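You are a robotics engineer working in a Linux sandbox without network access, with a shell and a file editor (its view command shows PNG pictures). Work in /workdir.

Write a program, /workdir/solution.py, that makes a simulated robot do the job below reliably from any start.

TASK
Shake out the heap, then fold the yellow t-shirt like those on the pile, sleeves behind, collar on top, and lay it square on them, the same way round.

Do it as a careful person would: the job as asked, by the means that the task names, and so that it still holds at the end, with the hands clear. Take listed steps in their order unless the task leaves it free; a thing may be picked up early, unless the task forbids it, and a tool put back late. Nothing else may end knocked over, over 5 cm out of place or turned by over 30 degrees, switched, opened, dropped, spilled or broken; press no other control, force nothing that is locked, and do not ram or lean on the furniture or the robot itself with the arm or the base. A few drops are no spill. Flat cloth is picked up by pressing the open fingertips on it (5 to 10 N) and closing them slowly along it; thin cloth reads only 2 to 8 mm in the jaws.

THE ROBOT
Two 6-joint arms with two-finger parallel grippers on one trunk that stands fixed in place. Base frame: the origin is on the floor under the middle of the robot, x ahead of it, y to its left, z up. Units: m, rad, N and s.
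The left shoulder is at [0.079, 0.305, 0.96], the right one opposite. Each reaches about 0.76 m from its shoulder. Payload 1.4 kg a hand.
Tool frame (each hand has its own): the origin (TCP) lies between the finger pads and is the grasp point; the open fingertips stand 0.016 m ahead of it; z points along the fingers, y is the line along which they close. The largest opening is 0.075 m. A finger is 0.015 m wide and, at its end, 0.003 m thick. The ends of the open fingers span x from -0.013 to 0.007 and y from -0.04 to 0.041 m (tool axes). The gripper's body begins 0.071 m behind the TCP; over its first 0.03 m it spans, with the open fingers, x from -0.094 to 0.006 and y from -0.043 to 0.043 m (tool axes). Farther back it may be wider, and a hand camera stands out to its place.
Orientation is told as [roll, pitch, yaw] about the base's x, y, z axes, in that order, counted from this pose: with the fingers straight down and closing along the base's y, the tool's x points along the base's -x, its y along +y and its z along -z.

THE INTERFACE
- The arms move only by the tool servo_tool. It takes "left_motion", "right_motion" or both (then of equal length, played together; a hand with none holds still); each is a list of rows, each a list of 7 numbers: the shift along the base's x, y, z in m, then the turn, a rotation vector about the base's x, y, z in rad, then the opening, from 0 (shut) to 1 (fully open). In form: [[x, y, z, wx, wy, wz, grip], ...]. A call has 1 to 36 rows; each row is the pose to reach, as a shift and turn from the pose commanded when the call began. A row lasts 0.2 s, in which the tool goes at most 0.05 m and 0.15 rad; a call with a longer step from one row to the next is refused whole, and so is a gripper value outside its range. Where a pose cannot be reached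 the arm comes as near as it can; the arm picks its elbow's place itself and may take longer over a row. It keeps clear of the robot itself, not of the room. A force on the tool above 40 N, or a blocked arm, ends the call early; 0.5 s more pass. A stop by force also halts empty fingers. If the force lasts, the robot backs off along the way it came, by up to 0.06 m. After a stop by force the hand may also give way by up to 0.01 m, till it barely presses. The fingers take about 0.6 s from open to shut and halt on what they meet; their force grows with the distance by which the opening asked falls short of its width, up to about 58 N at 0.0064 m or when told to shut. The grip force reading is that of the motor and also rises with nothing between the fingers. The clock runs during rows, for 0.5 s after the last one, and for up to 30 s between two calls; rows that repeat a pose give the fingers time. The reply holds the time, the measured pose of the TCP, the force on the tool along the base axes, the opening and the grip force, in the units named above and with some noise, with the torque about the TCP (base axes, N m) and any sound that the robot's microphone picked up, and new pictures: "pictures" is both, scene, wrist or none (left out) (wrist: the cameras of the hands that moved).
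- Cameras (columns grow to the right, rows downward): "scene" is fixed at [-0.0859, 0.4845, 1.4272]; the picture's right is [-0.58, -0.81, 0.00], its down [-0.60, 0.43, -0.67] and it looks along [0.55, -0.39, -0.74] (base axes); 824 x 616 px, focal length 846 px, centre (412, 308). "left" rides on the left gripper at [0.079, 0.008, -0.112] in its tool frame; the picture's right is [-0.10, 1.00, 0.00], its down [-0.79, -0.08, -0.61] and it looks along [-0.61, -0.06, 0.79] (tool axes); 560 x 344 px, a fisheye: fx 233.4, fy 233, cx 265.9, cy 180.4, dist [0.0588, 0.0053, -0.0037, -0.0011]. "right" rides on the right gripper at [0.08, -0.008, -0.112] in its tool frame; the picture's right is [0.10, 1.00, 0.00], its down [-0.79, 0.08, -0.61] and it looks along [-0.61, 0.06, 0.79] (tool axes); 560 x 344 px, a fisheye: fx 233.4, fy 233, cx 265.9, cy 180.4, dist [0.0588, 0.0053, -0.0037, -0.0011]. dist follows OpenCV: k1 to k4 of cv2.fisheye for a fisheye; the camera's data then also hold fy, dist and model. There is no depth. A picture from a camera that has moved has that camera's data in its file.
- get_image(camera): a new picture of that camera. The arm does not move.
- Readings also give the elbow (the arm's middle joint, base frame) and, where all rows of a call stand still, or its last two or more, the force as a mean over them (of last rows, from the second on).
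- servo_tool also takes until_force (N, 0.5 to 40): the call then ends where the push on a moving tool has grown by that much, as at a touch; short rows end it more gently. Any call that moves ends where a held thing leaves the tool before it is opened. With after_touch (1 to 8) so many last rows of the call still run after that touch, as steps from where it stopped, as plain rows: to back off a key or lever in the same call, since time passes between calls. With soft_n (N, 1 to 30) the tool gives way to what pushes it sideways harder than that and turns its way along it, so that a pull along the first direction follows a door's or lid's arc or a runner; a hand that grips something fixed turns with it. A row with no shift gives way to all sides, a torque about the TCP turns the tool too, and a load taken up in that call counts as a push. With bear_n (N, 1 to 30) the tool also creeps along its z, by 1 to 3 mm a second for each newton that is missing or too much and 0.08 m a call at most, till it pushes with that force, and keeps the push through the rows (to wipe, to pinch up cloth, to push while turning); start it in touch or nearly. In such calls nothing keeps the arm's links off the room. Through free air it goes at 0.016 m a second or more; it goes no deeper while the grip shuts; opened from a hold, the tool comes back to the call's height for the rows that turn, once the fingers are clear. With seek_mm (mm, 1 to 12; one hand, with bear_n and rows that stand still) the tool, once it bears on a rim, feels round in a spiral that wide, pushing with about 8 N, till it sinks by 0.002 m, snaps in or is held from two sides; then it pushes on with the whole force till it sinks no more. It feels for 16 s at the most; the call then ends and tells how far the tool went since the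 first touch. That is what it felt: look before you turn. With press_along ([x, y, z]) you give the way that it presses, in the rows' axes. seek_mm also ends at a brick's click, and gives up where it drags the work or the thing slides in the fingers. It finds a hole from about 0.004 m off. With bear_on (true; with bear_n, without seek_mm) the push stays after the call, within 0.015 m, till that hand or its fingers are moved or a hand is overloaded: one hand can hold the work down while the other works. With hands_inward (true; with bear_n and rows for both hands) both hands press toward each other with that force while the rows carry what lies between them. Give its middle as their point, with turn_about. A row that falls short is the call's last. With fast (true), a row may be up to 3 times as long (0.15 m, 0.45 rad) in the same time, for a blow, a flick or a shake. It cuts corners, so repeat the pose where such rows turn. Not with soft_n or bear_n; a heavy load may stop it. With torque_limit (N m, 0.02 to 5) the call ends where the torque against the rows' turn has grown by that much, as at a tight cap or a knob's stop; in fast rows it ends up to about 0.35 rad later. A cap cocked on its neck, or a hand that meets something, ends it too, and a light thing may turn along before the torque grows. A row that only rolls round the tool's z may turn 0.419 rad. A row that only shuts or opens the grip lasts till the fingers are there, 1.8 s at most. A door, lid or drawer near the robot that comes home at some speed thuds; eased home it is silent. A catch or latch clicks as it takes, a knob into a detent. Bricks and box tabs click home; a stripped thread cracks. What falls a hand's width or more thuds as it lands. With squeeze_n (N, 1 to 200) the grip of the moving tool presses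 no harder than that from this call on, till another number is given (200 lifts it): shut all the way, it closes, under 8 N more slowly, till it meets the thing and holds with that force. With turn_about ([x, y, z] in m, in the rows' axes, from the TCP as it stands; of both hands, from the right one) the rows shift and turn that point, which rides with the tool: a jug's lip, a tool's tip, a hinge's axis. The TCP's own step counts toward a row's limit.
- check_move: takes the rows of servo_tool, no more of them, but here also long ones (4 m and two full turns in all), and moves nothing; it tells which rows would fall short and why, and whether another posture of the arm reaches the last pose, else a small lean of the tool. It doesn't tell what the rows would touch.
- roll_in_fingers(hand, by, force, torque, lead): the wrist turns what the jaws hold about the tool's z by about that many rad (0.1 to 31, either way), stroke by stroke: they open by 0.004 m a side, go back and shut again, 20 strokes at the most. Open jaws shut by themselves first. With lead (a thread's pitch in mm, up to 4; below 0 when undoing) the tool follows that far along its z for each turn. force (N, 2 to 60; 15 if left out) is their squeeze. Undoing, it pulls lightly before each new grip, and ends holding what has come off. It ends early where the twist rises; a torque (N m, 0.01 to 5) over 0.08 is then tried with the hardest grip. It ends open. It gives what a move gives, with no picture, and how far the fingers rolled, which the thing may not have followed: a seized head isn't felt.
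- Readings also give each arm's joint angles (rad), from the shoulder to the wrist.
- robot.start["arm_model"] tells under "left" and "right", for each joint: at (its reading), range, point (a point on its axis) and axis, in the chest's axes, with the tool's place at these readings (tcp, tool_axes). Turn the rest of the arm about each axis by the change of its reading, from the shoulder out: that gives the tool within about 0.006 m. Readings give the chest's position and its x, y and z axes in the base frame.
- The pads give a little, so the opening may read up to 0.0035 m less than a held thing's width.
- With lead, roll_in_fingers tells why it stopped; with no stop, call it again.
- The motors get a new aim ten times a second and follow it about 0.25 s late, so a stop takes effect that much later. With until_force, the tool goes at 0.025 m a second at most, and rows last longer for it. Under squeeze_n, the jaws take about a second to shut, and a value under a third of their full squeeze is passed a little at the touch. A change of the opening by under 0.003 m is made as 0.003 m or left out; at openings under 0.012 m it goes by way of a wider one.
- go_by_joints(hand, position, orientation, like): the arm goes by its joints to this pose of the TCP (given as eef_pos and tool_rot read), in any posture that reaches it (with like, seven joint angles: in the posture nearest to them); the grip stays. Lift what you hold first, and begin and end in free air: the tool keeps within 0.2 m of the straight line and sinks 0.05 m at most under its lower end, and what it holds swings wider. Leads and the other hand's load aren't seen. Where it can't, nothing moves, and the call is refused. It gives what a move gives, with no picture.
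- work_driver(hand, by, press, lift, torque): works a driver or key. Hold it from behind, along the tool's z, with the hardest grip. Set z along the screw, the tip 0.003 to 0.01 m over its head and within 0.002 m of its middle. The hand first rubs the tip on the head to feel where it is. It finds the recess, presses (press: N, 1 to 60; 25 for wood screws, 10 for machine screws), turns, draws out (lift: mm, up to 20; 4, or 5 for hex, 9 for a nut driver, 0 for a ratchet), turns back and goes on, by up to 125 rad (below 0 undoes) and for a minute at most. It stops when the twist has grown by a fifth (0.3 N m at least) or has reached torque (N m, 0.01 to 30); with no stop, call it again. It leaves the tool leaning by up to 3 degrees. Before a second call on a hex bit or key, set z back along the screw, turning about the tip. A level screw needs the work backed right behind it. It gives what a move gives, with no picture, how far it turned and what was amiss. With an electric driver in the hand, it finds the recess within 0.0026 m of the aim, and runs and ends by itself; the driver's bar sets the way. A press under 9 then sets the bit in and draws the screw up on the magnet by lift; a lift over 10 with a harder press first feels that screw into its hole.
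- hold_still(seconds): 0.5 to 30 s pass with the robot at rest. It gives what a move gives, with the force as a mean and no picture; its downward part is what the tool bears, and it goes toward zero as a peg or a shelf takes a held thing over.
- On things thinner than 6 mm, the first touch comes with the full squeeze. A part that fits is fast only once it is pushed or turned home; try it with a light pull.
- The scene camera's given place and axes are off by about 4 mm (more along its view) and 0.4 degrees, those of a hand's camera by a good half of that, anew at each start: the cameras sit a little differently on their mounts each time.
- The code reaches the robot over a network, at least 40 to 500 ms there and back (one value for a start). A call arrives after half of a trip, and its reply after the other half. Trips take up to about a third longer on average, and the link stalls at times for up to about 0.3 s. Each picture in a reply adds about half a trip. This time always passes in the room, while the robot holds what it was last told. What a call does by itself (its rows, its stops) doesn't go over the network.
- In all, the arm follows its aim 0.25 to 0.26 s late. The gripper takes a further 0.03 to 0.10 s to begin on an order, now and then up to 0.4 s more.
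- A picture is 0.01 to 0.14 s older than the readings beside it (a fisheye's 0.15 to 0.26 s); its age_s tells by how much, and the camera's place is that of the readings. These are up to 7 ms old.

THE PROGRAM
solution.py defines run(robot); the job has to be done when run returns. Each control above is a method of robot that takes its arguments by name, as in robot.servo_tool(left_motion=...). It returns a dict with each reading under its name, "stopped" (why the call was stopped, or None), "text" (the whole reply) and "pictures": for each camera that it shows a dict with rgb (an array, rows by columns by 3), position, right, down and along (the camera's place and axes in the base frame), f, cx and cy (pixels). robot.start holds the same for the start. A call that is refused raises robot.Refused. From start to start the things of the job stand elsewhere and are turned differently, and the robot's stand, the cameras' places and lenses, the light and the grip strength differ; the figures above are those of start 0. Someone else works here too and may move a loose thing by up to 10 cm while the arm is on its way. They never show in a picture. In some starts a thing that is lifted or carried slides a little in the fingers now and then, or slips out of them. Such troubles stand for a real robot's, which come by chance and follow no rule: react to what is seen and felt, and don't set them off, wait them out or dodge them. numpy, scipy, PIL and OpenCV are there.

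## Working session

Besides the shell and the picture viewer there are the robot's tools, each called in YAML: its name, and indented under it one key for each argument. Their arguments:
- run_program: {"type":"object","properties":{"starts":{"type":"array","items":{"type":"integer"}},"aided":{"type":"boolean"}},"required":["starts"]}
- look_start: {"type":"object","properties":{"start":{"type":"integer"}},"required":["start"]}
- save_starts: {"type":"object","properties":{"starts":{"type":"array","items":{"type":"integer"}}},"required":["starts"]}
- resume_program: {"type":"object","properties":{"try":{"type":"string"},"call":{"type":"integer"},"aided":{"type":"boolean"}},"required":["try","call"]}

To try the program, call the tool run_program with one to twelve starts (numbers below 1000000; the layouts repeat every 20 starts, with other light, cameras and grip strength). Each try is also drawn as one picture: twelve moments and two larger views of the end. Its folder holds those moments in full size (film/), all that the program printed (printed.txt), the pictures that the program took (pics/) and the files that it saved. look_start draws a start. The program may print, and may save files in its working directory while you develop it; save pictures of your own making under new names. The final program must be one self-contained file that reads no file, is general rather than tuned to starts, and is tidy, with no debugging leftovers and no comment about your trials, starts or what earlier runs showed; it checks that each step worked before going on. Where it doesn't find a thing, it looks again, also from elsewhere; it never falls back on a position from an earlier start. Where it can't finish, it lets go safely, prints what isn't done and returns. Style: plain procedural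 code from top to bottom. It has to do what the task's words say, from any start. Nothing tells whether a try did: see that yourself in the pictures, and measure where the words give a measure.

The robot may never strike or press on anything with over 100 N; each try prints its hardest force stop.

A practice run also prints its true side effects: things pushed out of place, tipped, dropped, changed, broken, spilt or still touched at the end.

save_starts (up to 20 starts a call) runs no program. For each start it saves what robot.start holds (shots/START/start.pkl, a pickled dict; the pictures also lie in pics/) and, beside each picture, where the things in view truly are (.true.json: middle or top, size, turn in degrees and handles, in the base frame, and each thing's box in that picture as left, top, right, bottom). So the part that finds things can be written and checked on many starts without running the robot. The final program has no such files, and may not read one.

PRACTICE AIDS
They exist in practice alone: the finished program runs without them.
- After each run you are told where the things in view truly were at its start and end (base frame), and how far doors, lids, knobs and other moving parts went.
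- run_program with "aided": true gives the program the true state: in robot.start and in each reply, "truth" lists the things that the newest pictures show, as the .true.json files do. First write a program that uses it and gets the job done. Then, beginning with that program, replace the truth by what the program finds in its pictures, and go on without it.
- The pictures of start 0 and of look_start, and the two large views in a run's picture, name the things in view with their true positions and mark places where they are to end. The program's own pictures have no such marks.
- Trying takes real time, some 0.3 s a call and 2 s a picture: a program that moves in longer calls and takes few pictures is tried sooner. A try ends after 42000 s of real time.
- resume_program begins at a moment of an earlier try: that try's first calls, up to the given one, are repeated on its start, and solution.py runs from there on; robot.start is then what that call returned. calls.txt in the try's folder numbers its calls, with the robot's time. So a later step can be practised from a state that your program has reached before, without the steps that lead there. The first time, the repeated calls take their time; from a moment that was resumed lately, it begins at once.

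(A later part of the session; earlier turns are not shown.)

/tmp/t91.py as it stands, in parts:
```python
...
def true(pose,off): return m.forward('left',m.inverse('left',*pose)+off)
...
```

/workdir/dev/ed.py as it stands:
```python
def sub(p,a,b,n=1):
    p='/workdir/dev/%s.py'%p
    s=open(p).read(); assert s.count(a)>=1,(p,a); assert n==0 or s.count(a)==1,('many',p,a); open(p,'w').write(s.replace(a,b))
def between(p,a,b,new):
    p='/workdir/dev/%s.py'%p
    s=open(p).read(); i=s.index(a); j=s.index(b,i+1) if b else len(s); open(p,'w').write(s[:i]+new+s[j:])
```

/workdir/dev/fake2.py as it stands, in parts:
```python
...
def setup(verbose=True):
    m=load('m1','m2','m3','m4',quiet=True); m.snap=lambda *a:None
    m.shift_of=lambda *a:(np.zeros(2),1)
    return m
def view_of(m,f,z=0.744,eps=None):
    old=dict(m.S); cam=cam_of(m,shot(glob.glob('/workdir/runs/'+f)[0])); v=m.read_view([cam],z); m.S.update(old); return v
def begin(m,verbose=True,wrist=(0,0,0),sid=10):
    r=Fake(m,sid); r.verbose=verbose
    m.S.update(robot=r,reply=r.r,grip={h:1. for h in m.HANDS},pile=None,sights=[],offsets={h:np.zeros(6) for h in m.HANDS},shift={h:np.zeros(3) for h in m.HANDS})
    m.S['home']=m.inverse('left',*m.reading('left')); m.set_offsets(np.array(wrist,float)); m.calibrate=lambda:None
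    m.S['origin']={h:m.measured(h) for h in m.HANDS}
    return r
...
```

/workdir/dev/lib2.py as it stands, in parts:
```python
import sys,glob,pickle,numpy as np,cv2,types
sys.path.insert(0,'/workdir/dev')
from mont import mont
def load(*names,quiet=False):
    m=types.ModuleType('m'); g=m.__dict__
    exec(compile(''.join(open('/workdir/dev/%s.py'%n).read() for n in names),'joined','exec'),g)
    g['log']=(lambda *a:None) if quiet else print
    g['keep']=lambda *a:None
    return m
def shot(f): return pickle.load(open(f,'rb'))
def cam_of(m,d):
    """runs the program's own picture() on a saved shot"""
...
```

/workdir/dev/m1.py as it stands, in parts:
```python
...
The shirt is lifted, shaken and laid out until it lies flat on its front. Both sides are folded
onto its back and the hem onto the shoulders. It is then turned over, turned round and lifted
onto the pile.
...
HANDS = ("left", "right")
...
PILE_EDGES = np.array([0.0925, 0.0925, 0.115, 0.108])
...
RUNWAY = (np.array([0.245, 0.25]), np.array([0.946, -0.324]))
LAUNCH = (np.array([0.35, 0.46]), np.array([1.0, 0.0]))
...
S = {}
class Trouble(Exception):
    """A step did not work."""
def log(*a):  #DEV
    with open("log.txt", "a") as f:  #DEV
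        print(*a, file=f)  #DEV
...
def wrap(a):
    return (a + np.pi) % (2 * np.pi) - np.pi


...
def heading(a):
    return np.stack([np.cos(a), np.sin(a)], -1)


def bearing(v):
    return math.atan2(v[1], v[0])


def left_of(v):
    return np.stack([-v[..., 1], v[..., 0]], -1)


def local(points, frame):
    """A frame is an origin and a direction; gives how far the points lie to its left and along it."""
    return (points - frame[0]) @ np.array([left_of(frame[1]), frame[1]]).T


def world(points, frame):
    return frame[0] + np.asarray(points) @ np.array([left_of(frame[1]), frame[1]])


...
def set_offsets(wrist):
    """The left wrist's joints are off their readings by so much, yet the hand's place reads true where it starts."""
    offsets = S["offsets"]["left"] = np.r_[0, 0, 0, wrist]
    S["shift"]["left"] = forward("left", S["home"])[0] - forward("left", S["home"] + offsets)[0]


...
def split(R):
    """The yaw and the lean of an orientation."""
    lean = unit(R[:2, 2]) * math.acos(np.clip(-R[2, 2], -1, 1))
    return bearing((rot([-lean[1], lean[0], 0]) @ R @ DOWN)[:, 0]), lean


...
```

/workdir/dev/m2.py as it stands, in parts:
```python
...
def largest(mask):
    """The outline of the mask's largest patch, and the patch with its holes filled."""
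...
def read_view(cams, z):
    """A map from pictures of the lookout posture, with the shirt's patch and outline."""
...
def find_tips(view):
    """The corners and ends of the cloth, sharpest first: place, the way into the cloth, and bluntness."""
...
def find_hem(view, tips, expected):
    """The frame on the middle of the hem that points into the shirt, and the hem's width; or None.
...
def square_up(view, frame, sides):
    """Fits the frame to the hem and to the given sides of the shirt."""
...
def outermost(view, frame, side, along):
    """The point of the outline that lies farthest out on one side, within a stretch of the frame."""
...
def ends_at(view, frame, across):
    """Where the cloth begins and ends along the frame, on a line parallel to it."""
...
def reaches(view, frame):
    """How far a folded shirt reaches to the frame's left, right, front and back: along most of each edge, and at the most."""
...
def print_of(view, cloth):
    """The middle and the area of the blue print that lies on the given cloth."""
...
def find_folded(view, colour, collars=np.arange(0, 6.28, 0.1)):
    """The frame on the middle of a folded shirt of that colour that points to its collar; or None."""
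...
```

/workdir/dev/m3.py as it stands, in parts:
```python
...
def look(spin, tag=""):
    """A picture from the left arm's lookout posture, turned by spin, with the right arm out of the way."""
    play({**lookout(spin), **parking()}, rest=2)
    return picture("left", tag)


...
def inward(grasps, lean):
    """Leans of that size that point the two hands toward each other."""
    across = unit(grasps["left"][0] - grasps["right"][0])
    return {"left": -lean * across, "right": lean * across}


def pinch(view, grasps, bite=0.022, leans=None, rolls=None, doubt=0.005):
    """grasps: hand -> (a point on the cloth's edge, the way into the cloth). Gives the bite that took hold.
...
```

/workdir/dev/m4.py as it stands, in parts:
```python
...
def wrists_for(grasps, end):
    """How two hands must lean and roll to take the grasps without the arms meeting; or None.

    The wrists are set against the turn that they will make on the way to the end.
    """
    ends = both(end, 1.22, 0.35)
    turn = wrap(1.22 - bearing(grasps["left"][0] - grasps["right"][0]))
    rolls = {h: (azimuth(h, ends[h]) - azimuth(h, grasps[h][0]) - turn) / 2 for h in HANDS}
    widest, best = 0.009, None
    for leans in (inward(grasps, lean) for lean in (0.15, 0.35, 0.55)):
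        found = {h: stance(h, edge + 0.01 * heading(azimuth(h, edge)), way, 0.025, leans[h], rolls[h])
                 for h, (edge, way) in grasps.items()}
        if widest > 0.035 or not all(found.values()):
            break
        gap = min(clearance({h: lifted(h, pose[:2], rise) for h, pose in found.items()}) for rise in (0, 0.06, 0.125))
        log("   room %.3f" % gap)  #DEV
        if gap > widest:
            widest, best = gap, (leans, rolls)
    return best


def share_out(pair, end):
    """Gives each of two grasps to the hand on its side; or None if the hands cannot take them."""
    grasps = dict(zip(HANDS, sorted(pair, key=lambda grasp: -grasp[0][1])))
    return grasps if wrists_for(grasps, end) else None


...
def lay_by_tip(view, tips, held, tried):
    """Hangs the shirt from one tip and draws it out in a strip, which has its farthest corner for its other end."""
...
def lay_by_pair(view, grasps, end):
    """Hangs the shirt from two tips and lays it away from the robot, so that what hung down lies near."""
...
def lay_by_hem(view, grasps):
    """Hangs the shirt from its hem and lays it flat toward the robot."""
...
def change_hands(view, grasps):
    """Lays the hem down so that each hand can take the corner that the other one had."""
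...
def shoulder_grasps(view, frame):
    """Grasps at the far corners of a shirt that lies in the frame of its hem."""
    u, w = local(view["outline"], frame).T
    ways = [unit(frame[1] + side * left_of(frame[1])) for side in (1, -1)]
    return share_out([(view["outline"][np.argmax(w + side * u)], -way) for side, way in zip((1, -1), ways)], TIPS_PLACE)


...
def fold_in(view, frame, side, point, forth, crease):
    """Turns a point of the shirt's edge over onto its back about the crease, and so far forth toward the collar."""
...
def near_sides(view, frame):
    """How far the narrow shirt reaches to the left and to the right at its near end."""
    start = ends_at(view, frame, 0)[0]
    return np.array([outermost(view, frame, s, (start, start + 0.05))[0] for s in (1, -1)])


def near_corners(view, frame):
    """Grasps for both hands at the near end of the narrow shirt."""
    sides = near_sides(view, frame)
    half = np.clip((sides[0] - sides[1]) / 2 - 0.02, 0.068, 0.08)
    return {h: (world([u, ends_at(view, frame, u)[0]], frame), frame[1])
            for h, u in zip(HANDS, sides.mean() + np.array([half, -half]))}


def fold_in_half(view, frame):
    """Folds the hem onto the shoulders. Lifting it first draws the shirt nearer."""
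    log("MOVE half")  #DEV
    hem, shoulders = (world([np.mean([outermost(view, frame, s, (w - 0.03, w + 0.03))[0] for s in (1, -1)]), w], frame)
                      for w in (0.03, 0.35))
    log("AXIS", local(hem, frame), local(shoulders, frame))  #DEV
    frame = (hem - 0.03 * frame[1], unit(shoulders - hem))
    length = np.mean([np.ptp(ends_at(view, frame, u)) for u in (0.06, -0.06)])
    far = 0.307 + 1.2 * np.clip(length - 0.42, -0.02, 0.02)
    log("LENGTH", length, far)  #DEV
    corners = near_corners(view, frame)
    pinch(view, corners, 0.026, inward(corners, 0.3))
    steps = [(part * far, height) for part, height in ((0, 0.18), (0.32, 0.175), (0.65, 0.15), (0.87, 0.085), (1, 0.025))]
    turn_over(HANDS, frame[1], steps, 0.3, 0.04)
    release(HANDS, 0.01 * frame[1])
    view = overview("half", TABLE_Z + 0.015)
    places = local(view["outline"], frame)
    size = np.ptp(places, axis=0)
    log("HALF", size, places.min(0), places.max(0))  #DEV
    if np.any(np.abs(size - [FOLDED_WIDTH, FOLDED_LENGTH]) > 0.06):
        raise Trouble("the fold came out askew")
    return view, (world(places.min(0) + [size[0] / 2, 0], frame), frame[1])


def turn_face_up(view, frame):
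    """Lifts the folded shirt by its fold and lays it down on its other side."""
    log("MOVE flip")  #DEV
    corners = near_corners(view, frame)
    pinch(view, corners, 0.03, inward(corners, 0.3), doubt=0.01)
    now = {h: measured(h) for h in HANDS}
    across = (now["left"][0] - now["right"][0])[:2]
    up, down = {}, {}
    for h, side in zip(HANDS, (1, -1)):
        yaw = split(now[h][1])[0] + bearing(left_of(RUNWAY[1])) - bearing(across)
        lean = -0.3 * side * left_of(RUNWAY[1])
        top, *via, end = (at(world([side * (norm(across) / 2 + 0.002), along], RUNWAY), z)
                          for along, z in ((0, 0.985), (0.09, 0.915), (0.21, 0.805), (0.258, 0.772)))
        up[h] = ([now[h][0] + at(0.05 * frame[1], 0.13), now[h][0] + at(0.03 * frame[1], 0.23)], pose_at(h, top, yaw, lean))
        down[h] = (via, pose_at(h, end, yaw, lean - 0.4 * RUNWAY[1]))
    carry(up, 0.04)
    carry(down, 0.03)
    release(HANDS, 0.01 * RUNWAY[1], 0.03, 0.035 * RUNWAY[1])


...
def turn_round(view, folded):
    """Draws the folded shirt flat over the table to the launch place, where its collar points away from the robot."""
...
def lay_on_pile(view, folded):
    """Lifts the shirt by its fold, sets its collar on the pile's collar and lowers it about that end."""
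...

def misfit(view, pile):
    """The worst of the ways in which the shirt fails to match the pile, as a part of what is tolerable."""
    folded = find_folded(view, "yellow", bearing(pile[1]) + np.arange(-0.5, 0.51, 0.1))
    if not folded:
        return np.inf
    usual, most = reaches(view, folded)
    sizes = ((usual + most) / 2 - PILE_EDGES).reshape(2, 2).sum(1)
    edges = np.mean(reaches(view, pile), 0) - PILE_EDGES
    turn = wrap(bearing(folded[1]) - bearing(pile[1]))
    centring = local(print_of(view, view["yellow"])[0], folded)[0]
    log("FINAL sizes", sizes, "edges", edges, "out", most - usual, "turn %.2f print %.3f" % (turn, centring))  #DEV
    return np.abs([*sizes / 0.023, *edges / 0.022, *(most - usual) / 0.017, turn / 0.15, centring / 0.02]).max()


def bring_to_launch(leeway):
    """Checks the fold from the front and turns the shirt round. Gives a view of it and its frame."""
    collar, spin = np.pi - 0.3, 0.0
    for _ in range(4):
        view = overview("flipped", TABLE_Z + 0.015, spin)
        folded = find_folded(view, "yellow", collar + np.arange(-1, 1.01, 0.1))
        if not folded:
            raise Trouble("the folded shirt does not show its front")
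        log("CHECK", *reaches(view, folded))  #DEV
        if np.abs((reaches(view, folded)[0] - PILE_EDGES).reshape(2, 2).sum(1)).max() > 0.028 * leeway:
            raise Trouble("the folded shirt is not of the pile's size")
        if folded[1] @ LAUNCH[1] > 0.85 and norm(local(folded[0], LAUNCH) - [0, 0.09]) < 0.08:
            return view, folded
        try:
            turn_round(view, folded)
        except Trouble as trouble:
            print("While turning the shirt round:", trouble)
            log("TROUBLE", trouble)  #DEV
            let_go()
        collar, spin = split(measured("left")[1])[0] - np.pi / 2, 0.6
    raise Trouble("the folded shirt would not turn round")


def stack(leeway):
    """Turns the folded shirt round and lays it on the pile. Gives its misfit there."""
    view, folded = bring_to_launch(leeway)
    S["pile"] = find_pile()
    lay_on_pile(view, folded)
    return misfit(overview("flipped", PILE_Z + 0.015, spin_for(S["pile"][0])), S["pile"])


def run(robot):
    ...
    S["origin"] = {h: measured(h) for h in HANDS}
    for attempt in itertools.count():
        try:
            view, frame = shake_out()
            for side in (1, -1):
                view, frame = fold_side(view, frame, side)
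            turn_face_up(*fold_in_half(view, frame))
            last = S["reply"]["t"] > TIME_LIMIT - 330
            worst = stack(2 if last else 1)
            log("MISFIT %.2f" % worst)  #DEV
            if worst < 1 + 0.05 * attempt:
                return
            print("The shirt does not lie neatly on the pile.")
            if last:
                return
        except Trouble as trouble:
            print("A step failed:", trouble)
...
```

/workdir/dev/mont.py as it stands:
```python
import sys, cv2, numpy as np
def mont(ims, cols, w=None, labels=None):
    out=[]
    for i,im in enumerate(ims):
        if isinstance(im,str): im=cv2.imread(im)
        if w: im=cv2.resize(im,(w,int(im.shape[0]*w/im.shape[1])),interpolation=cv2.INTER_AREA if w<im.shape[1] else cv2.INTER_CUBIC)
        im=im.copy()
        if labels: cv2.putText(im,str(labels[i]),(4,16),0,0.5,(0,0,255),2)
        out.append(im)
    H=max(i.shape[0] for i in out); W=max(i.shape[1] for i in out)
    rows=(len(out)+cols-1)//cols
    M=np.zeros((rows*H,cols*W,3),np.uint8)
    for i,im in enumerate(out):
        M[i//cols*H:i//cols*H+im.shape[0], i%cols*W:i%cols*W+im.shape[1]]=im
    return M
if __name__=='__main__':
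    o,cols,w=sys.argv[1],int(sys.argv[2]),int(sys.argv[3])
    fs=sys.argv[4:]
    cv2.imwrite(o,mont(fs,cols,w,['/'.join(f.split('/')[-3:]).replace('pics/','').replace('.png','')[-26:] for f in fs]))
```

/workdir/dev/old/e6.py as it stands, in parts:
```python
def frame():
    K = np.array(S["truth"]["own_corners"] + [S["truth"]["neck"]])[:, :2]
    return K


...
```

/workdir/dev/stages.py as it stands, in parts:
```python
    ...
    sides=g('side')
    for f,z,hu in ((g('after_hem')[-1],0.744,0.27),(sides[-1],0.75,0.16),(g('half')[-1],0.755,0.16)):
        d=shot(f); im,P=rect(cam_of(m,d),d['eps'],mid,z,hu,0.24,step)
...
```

```bash
cd /workdir; python3 - <<'E'
import sys; sys.path.insert(0,'/workdir/dev')
from ed import *
sub('m4','widest, best = 0.009, None','widest, best = 0.01, None')
between('m4','def near_corners(','def fold_in_half','''def take_near_end(view, frame, bite, doubt):
    """Pinches both corners at the near end of the narrow shirt. Gives how far the hands lean to clear each other."""
    sides = near_sides(view, frame)
    half = np.clip((sides[0] - sides[1]) / 2 - 0.018, 0.045, 0.08)
    lean = np.interp(half, [0.045, 0.068], [0.52, 0.3])
    corners = {h: (world([u, ends_at(view, frame, u)[0]], frame), frame[1])
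               for h, u in zip(HANDS, sides.mean() + np.array([half, -half]))}
    log("NEAR", half, [local(c[0], frame) for c in corners.values()])  #DEV
    pinch(view, corners, bite, inward(corners, lean), doubt=doubt)
    return lean


''')
sub('m4','''    corners = near_corners(view, frame)
    pinch(view, corners, 0.026, inward(corners, 0.3))
''','''    take_near_end(view, frame, 0.026, 0.007)
''')
sub('m4','''    corners = near_corners(view, frame)
    pinch(view, corners, 0.03, inward(corners, 0.3), doubt=0.01)
''','''    slant = take_near_end(view, frame, 0.03, 0.01)
''')
sub('m4','lean = -0.3 * side * left_of(RUNWAY[1])','lean = -slant * side * left_of(RUNWAY[1])')
E
cat > /tmp/t96.py <<'E'
import sys,re,glob,pickle; sys.path.insert(0,'/workdir/dev')
from lib2 import *
m=load('m1','m2','m3','m4',quiet=True); np.set_printoptions(precision=0,suppress=True,linewidth=220)
O=pickle.load(open('/tmp/offs2.pkl','rb'))['left only']
f=lambda a:' '.join('%3.0f'%x for x in np.ravel(a)*1000)
def view(fn,z,s):
    d=shot(fn); cam=cam_of(m,d)
    if 'wrist' not in d: m.set_offsets(O[s]['left'][3:])
    return m.read_view([cam],z)
for r in sorted(sum((glob.glob('runs/%s_*'%a) for a in sys.argv[1:]),[])):
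    s=r.split('start')[1]; fs=sorted(glob.glob(r+'/shot_*')); pile=None; line=''
    for fn in fs:
        if fn.endswith('left_pile.pkl'):
            v=view(fn,m.PILE_Z-0.01,s); pile=m.find_folded(v,'pale') or pile; pv=v
        if fn.endswith('flipped.pkl'):
            v=view(fn,m.PILE_Z+0.015 if pile else 0.755,s); fo=m.find_folded(v,'yellow')
            if not fo: line+=' none |'; continue
            u,o=m.reaches(v,fo); line+=' size '+f(((u+o)/2-m.PILE_EDGES).reshape(2,2).sum(1))+' out '+f(o-u)+' |'
            if pile:
                pv['outline']=m.largest(pv['pale']|pv['blue'])[0]
                print('%3s'%s,line,'edges',f(np.mean(m.reaches(v,pile),0)-m.PILE_EDGES),'%.2f'%m.misfit(v,pile),'pile',f(np.mean(m.reaches(pv,pile),0)-m.PILE_EDGES)); pile=None; line=''
    if line: print('%3s'%s,line)
E
python3 /tmp/t96.py 042 043 048
```

```text
 44  size -18  -1 out   5   3   5   6 | edges -255 185 -202  70 inf pile  57 -54 -179 330
 44  size  -5  13 out   5   3   7   8 | size  16  39 out   4   5   6   5 |
 49  size   4 -26 out   9  14   7   2 | edges -323 546   6 -108 24.83 pile -108 111 -147 159
 49  size  55   9 out  12  14   7   4 |
 50  size  -1 -10 out   5  10  11   6 | edges -285 522 -92 -26 23.74 pile  14   4 -144 379
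 50  size  11   1 out  12   8  10   2 | size  13  12 out   8   6   8   5 |
 55  size   0  -4 out  10   3   7   3 | edges -317 250 -181  61 14.42 pile   4  -1 -205 422
 55  size  16   7 out  10   9   7   1 | size  43  25 out   9   9   8   4 |
 57  size -13 -16 out   8   9   9   1 | edges -281 208 -169  38 inf pile  35 -27 -161 346
 57  size   4  -4 out  10  11  10   3 | size  14  11 out   3   9  13   1 |
 58  size  -8 -13 out   5  26  13   3 | edges -302 229 -143  19 inf pile -19  -6 -192 467
 58  size   6   1 out   5  32   9   3 | size  16  13 out   4  10  12   2 |
 59  size -19  -4 out   6   8   7   5 | edges -257 185  73 -176 11.70 pile -78 184 -114 220
 59  size  18  36 out   3  13  10   3 |
 65  size  -5 -17 out  13   8   5   5 | size   0 -15 out  15   8   5   4 | size -13  -3 out   4   8  16   2 | edges  26 -41   8   3 1.88 pile -27 275 -100 322
 66  size  20  17 out   5   3  11   1 | size  23  15 out   7   4   7   2 | size  22  27 out   4   4  12   6 | edges  13   8   9  18 1.17 pile   7 -13 -192 423
 67  size   8   5 out  11   4   7   2 | size   7  -2 out   9   7   8   4 | size   6   1 out   2   6   9   2 | edges  20 -14  -1   2 0.90 pile -37  34 -172 334
 68  size  22  -3 out   6   6  15   2 |
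 71  size  -2  -9 out   9   9   9   5 |
 73  size   2   6 out   9   9   8   7 | size   5  10 out  13  13   7   2 | size  -7   0 out  11   4  13   3 | edges  31 -33   7  -4 1.52 pile -45  91 -181 334
 76  size -10   4 out   8   6  12   4 |
 79  size  -5  11 out  10   4   7   6 | size  -1   8 out   7   7   7   3 | size   4   8 out   7  13   6   4 | edges  32 -29  -3  22 1.45 pile -79  88 -181 216
 79  size   2  15 out  14   3   9   7 | size   5   7 out  17   7   8   3 | size   1   6 out  11   8  12   3 | edges  27 -28 -10  18 1.27 pile -81  91 -136 213
 82  size   6  22 out   2   4   7   2 | size   9  11 out   4   2   7   4 | size  17  25 out   5   3  10   8 | edges  29 -12  12  11 1.30 pile -10  13 -143 300
100  size   1   6 out  10   3   9   5 | size   2   7 out  14   2  11   4 | size  -2  19 out   2   7  11   1 | edges   8  -5  12   4 0.80 pile   3 -11 -176 396
101  size  20   7 out   4   6  12   4 | size  20   5 out   3   9   7   7 | size  30   3 out  12   4  16   2 | edges  23   6  -7  15 1.32 pile -57  86 -149 299
102  size  23  22 out  12   5   9   4 | size  24  19 out  12  14  10   2 | size  21  17 out   4  13   8   2 | edges  26  -6  13   5 1.19 pile  -7   7 -150 297
103  size -15  -8 out   5   6  16   6 | size -11  -9 out   5  11  12   4 | size  -3   5 out   4   8  14   5 | edges   7 -10  11  -6 0.84 pile  -7 234 -110 347
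105  size  27   4 out   8   6   9   3 | size  27   3 out   9   7  10   3 | size  25   6 out   6   8  14   1 | edges  16   9 -14  24 1.08 pile -31 152 -128 311
106  size   5  -1 out  12  15   3   6 | size  10   1 out  15  13   5   3 | size  24   1 out  14  10   2   5 | edges   9  14   1  -1 1.07 pile   5  25 -191 433
107  size -14  13 out   4   6  11   2 | size -12   5 out   6  11   8   2 | size  -3   9 out   7  15   8   1 | edges   3  -6  -3  12 0.90 pile -38  34 -182 332
112  size  21  13 out   3   9   9   9 | size  20   8 out   2   7  11   4 | size  22   2 out   7   5   8   3 | edges  24   6 -16  20 1.09 pile -15 118 -128 293
114  size   0  -1 out   9   4  12   1 | size  -4  -6 out   4   7  11   2 | size   9  -2 out   3  16   7   1 | edges   4   4   5  -7 0.92 pile   5 -29 -207 471
119  size  -8  -9 out  12   5   5   4 |
```

```bash
cd /workdir; python3 - <<'E'
import sys; sys.path.insert(0,'/workdir/dev')
from ed import *
between('m4','def misfit(view, pile):','def bring_to_launch','''def untidiness(view, folded):
    """The worst of the ways in which the fold differs from those on the pile, as a part of what is tolerable."""
    usual, most = reaches(view, folded)
    sizes = ((usual + most) / 2 - PILE_EDGES).reshape(2, 2).sum(1)
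    centring = local(print_of(view, view["yellow"])[0], folded)[0]
    log("CHECK sizes", sizes, "out", most - usual, "print %.3f" % centring)  #DEV
    return np.abs([*sizes / 0.023, *(most - usual) / 0.017, centring / 0.02]).max()


def misfit(view, pile):
    """How badly the shirt lies on the pile, as a part of what is tolerable."""
    folded = find_folded(view, "yellow", bearing(pile[1]) + np.arange(-0.5, 0.51, 0.1))
    if not folded:
        return np.inf
    edges = np.mean(reaches(view, pile), 0) - PILE_EDGES
    turn = wrap(bearing(folded[1]) - bearing(pile[1]))
    log("FINAL edges", edges, "turn %.2f" % turn)  #DEV
    return np.abs([untidiness(view, folded), *edges / 0.022, turn / 0.15]).max()


''')
between('m4','        log("CHECK", *reaches','        if folded[1] @ LAUNCH','''        if untidiness(view, folded) > leeway:
            raise Trouble("the fold is not neat enough")
''')
sub('m4','worst = stack(2 if last else 1)','worst = stack(2.5 if last else 1.15 + 0.05 * attempt)')
E
cat > /tmp/t97.py <<'E'
"""dry run of every kind of move on logged views, with the wrist off in several ways"""
import sys,time,traceback; sys.path.insert(0,'/workdir/dev')
from fake2 import *
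np.set_printoptions(precision=2,suppress=True,linewidth=220)
m=setup()
for run in sys.argv[1:]:
  fs=sorted(glob.glob('runs/%s/shot_*'%run))
  for wrist in ((0.11,0.03,-0.08),(-0.07,-0.03,0.07)):
    r=begin(m,False,wrist); print(run,wrist)
    def V(f,z): return view_of(m,f[5:],z)
    def attempt(name,fn):
        t0,c0=r.r['t'],time.process_time()
        try: m.look(0); fn()
        except m.Trouble as e: print('   TROUBLE',name,e)
        except Exception: print(name,traceback.format_exc()[-400:])
        out.append('%s %.0f/%.1f'%(name,r.r['t']-t0,time.process_time()-c0))
    out=[]
    v=V([f for f in fs if 'after_heap' in f][0],0.748); attempt('tip',lambda:m.lay_by_tip(v,m.find_tips(v),[],[]))
    v=V([f for f in fs if 'after_hem' in f][-1],0.744); tips=m.find_tips(v); hem=m.find_hem(v,tips,[m.HEM_PLACE]); fr=m.square_up(v,hem[0],(1,-1))
    g=m.share_out([(m.world([u,0],fr),fr[1]) for u in (0.135,-0.135)],m.HEM_PLACE)
    attempt('hem',lambda:m.lay_by_hem(v,g)); attempt('change',lambda:m.change_hands(v,g))
    gs=m.shoulder_grasps(v,fr)
    if gs: attempt('shoulders',lambda:m.lay_by_pair(v,gs,(0.66,0.18)))
    for side in (1,-1):
        attempt('corner',lambda:m.fold_in(v,fr,side,np.array([side*0.157,0.028]),0.015,0.092))
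        attempt('sleeve',lambda:m.fold_in(v,fr,side,m.outermost(v,fr,side,(0.2,0.44)),0.008,0.08))
    v2=V([f for f in fs if 'side' in f][-1],0.744); half=[f for f in fs if 'half' in f]
    keepov=m.overview; res=[]
    m.overview=lambda *a:V(half[-1],0.755) if half else v2
    attempt('half',lambda:res.append(m.fold_in_half(v2,fr))); m.overview=keepov
    if res: attempt('flip',lambda:m.turn_face_up(*res[0]))
    fl=[f for f in fs if 'flipped' in f]
    if len(fl)>2:
        v3=V(fl[0],0.755); attempt('tow',lambda:m.turn_round(v3,m.find_folded(v3,'yellow')))
        v4=V(fl[1],0.755); import json
        t=[t for t in json.load(open('shots/%d/pics/000_scene.true.json'%(int(run.split('start')[1])%20)))['things'] if 'white' in t['name']]
        if t:
            m.S['pile']=(np.array(t[0]['centre'][:2]),m.heading(np.radians(t[0]['yaw']+90))); attempt('lay',lambda:m.lay_on_pile(v4,m.find_folded(v4,'yellow')))
    print('  ',' | '.join(out))
E
python3 /tmp/t97.py 048_start101 048_start108 048_start114 2>&1 | cut -c1-260
```

```text
048_start101 (0.11, 0.03, -0.08)
   tip 26/0.5 | hem 25/0.8 | change 32/0.7 | shoulders 26/1.6 | corner 17/0.2 | sleeve 19/0.3 | corner 16/0.2 | sleeve 17/0.2 | half 18/0.5 | flip 21/0.4 | tow 25/0.4 | lay 32/0.6
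048_start101 (-0.07, -0.03, 0.07)
   tip 25/0.4 | hem 24/0.6 | change 32/0.5 | shoulders 26/1.9 | corner 16/0.2 | sleeve 18/0.5 | corner 16/0.2 | sleeve 17/0.3 | half 18/0.6 | flip 21/0.4 | tow 25/0.5 | lay 32/0.5
048_start108 (0.11, 0.03, -0.08)
  t=51.0 n=8 l [0.283 0.452 0.898] y1.1 l[ 0.5 -0.1] r [0.208 0.175 0.88 ] y-0.5 l[ 0.1 -0. ] near 0.017 
  t=69.8 n=6 l [0.387 0.562 0.941] y1.0 l[0.2 0.5] r [0.268 0.307 0.928] y-0.7 l[0.  0.8] near 0.018 
  t=71.7 n=6 l [0.455 0.418 0.783] y1.0 l[-0.1  0.4] r [0.322 0.181 0.782] y-0.7 l[-0.2  0.5] near 0.018 
  t=187.7 n=16 l [0.287 0.37  0.815] y1.0 l[-0.1 -0.4] r [0.254 0.277 0.817] y1.2 l[0.3 0.6] near 0.003 
  t=189.2 n=4 l [0.287 0.37  0.756] y1.0 l[-0.1 -0.4] r [0.254 0.277 0.755] y1.2 l[0.3 0.6] near 0.010 
  t=195.3 n=8 l [0.559 0.21  0.794] y1.0 l[ 0.1 -0.3] r [0.526 0.131 0.777] y1.2 l[0.2 0.9] near 0.020 
   TROUBLE half the fold came out askew
   tip 26/0.3 | hem 25/1.7 | change 32/1.6 | shoulders 27/1.2 | corner 16/0.1 | sleeve 19/0.2 | corner 17/0.2 | sleeve 17/0.2 | half 18/0.4
048_start108 (-0.07, -0.03, 0.07)
  t=187.7 n=7 l [0.393 0.31  0.936] y1.1 l[-0.1 -0.4] r [0.35  0.227 0.929] y1.2 l[0.3 0.7] near 0.018 
  t=190.0 n=8 l [0.565 0.219 0.782] y1.1 l[ 0.1 -0.3] r [0.526 0.131 0.777] y1.2 l[0.2 0.9] near 0.014 
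   TROUBLE half the fold came out askew
   tip 25/0.4 | hem 25/1.8 | change 32/2.1 | shoulders 26/2.5 | corner 16/0.1 | sleeve 17/0.3 | corner 16/0.2 | sleeve 17/0.2 | half 18/0.4
048_start114 (0.11, 0.03, -0.08)
  t=184.1 n=16 l [0.319 0.378 0.818] y1.0 l[ 0.  -0.4] r [0.278 0.275 0.817] y1.2 l[0.3 0.5] near 0.020 
   tip 26/0.4 | hem 25/0.6 | change 32/0.8 | shoulders 26/1.6 | corner 16/0.2 | sleeve 18/0.3 | corner 16/0.2 | sleeve 17/0.2 | half 18/0.4 | flip 21/0.4 | tow 25/0.4 | lay 33/0.5
048_start114 (-0.07, -0.03, 0.07)
  t=187.1 n=8 l [0.621 0.243 0.777] y1.2 l[ 0.3 -0.2] r [0.571 0.144 0.777] y1.2 l[0.5 0.8] near 0.013 
  t=189.4 n=8 l [0.616 0.25  0.894] y1.2 l[ 0.4 -0.2] r [0.558 0.102 0.892] y1.2 l[0.5 0.8] near 0.014 
  t=205.5 n=6 l [0.392 0.27  0.878] y1.3 l[-0.1 -0.3] r [0.347 0.148 0.879] y1.2 l[0.  0.6] near 0.018 
  t=207.6 n=7 l [0.514 0.231 0.77 ] y1.3 l[-0.2 -0.2] r [0.468 0.106 0.772] y1.2 l[-0.1  0.7] near 0.018 
   tip 25/0.4 | hem 24/0.5 | change 31/0.7 | shoulders 26/2.7 | corner 16/0.2 | sleeve 17/0.6 | corner 16/0.2 | sleeve 17/0.2 | half 18/0.6 | flip 21/0.5 | tow 26/0.6 | lay 33/0.6
```

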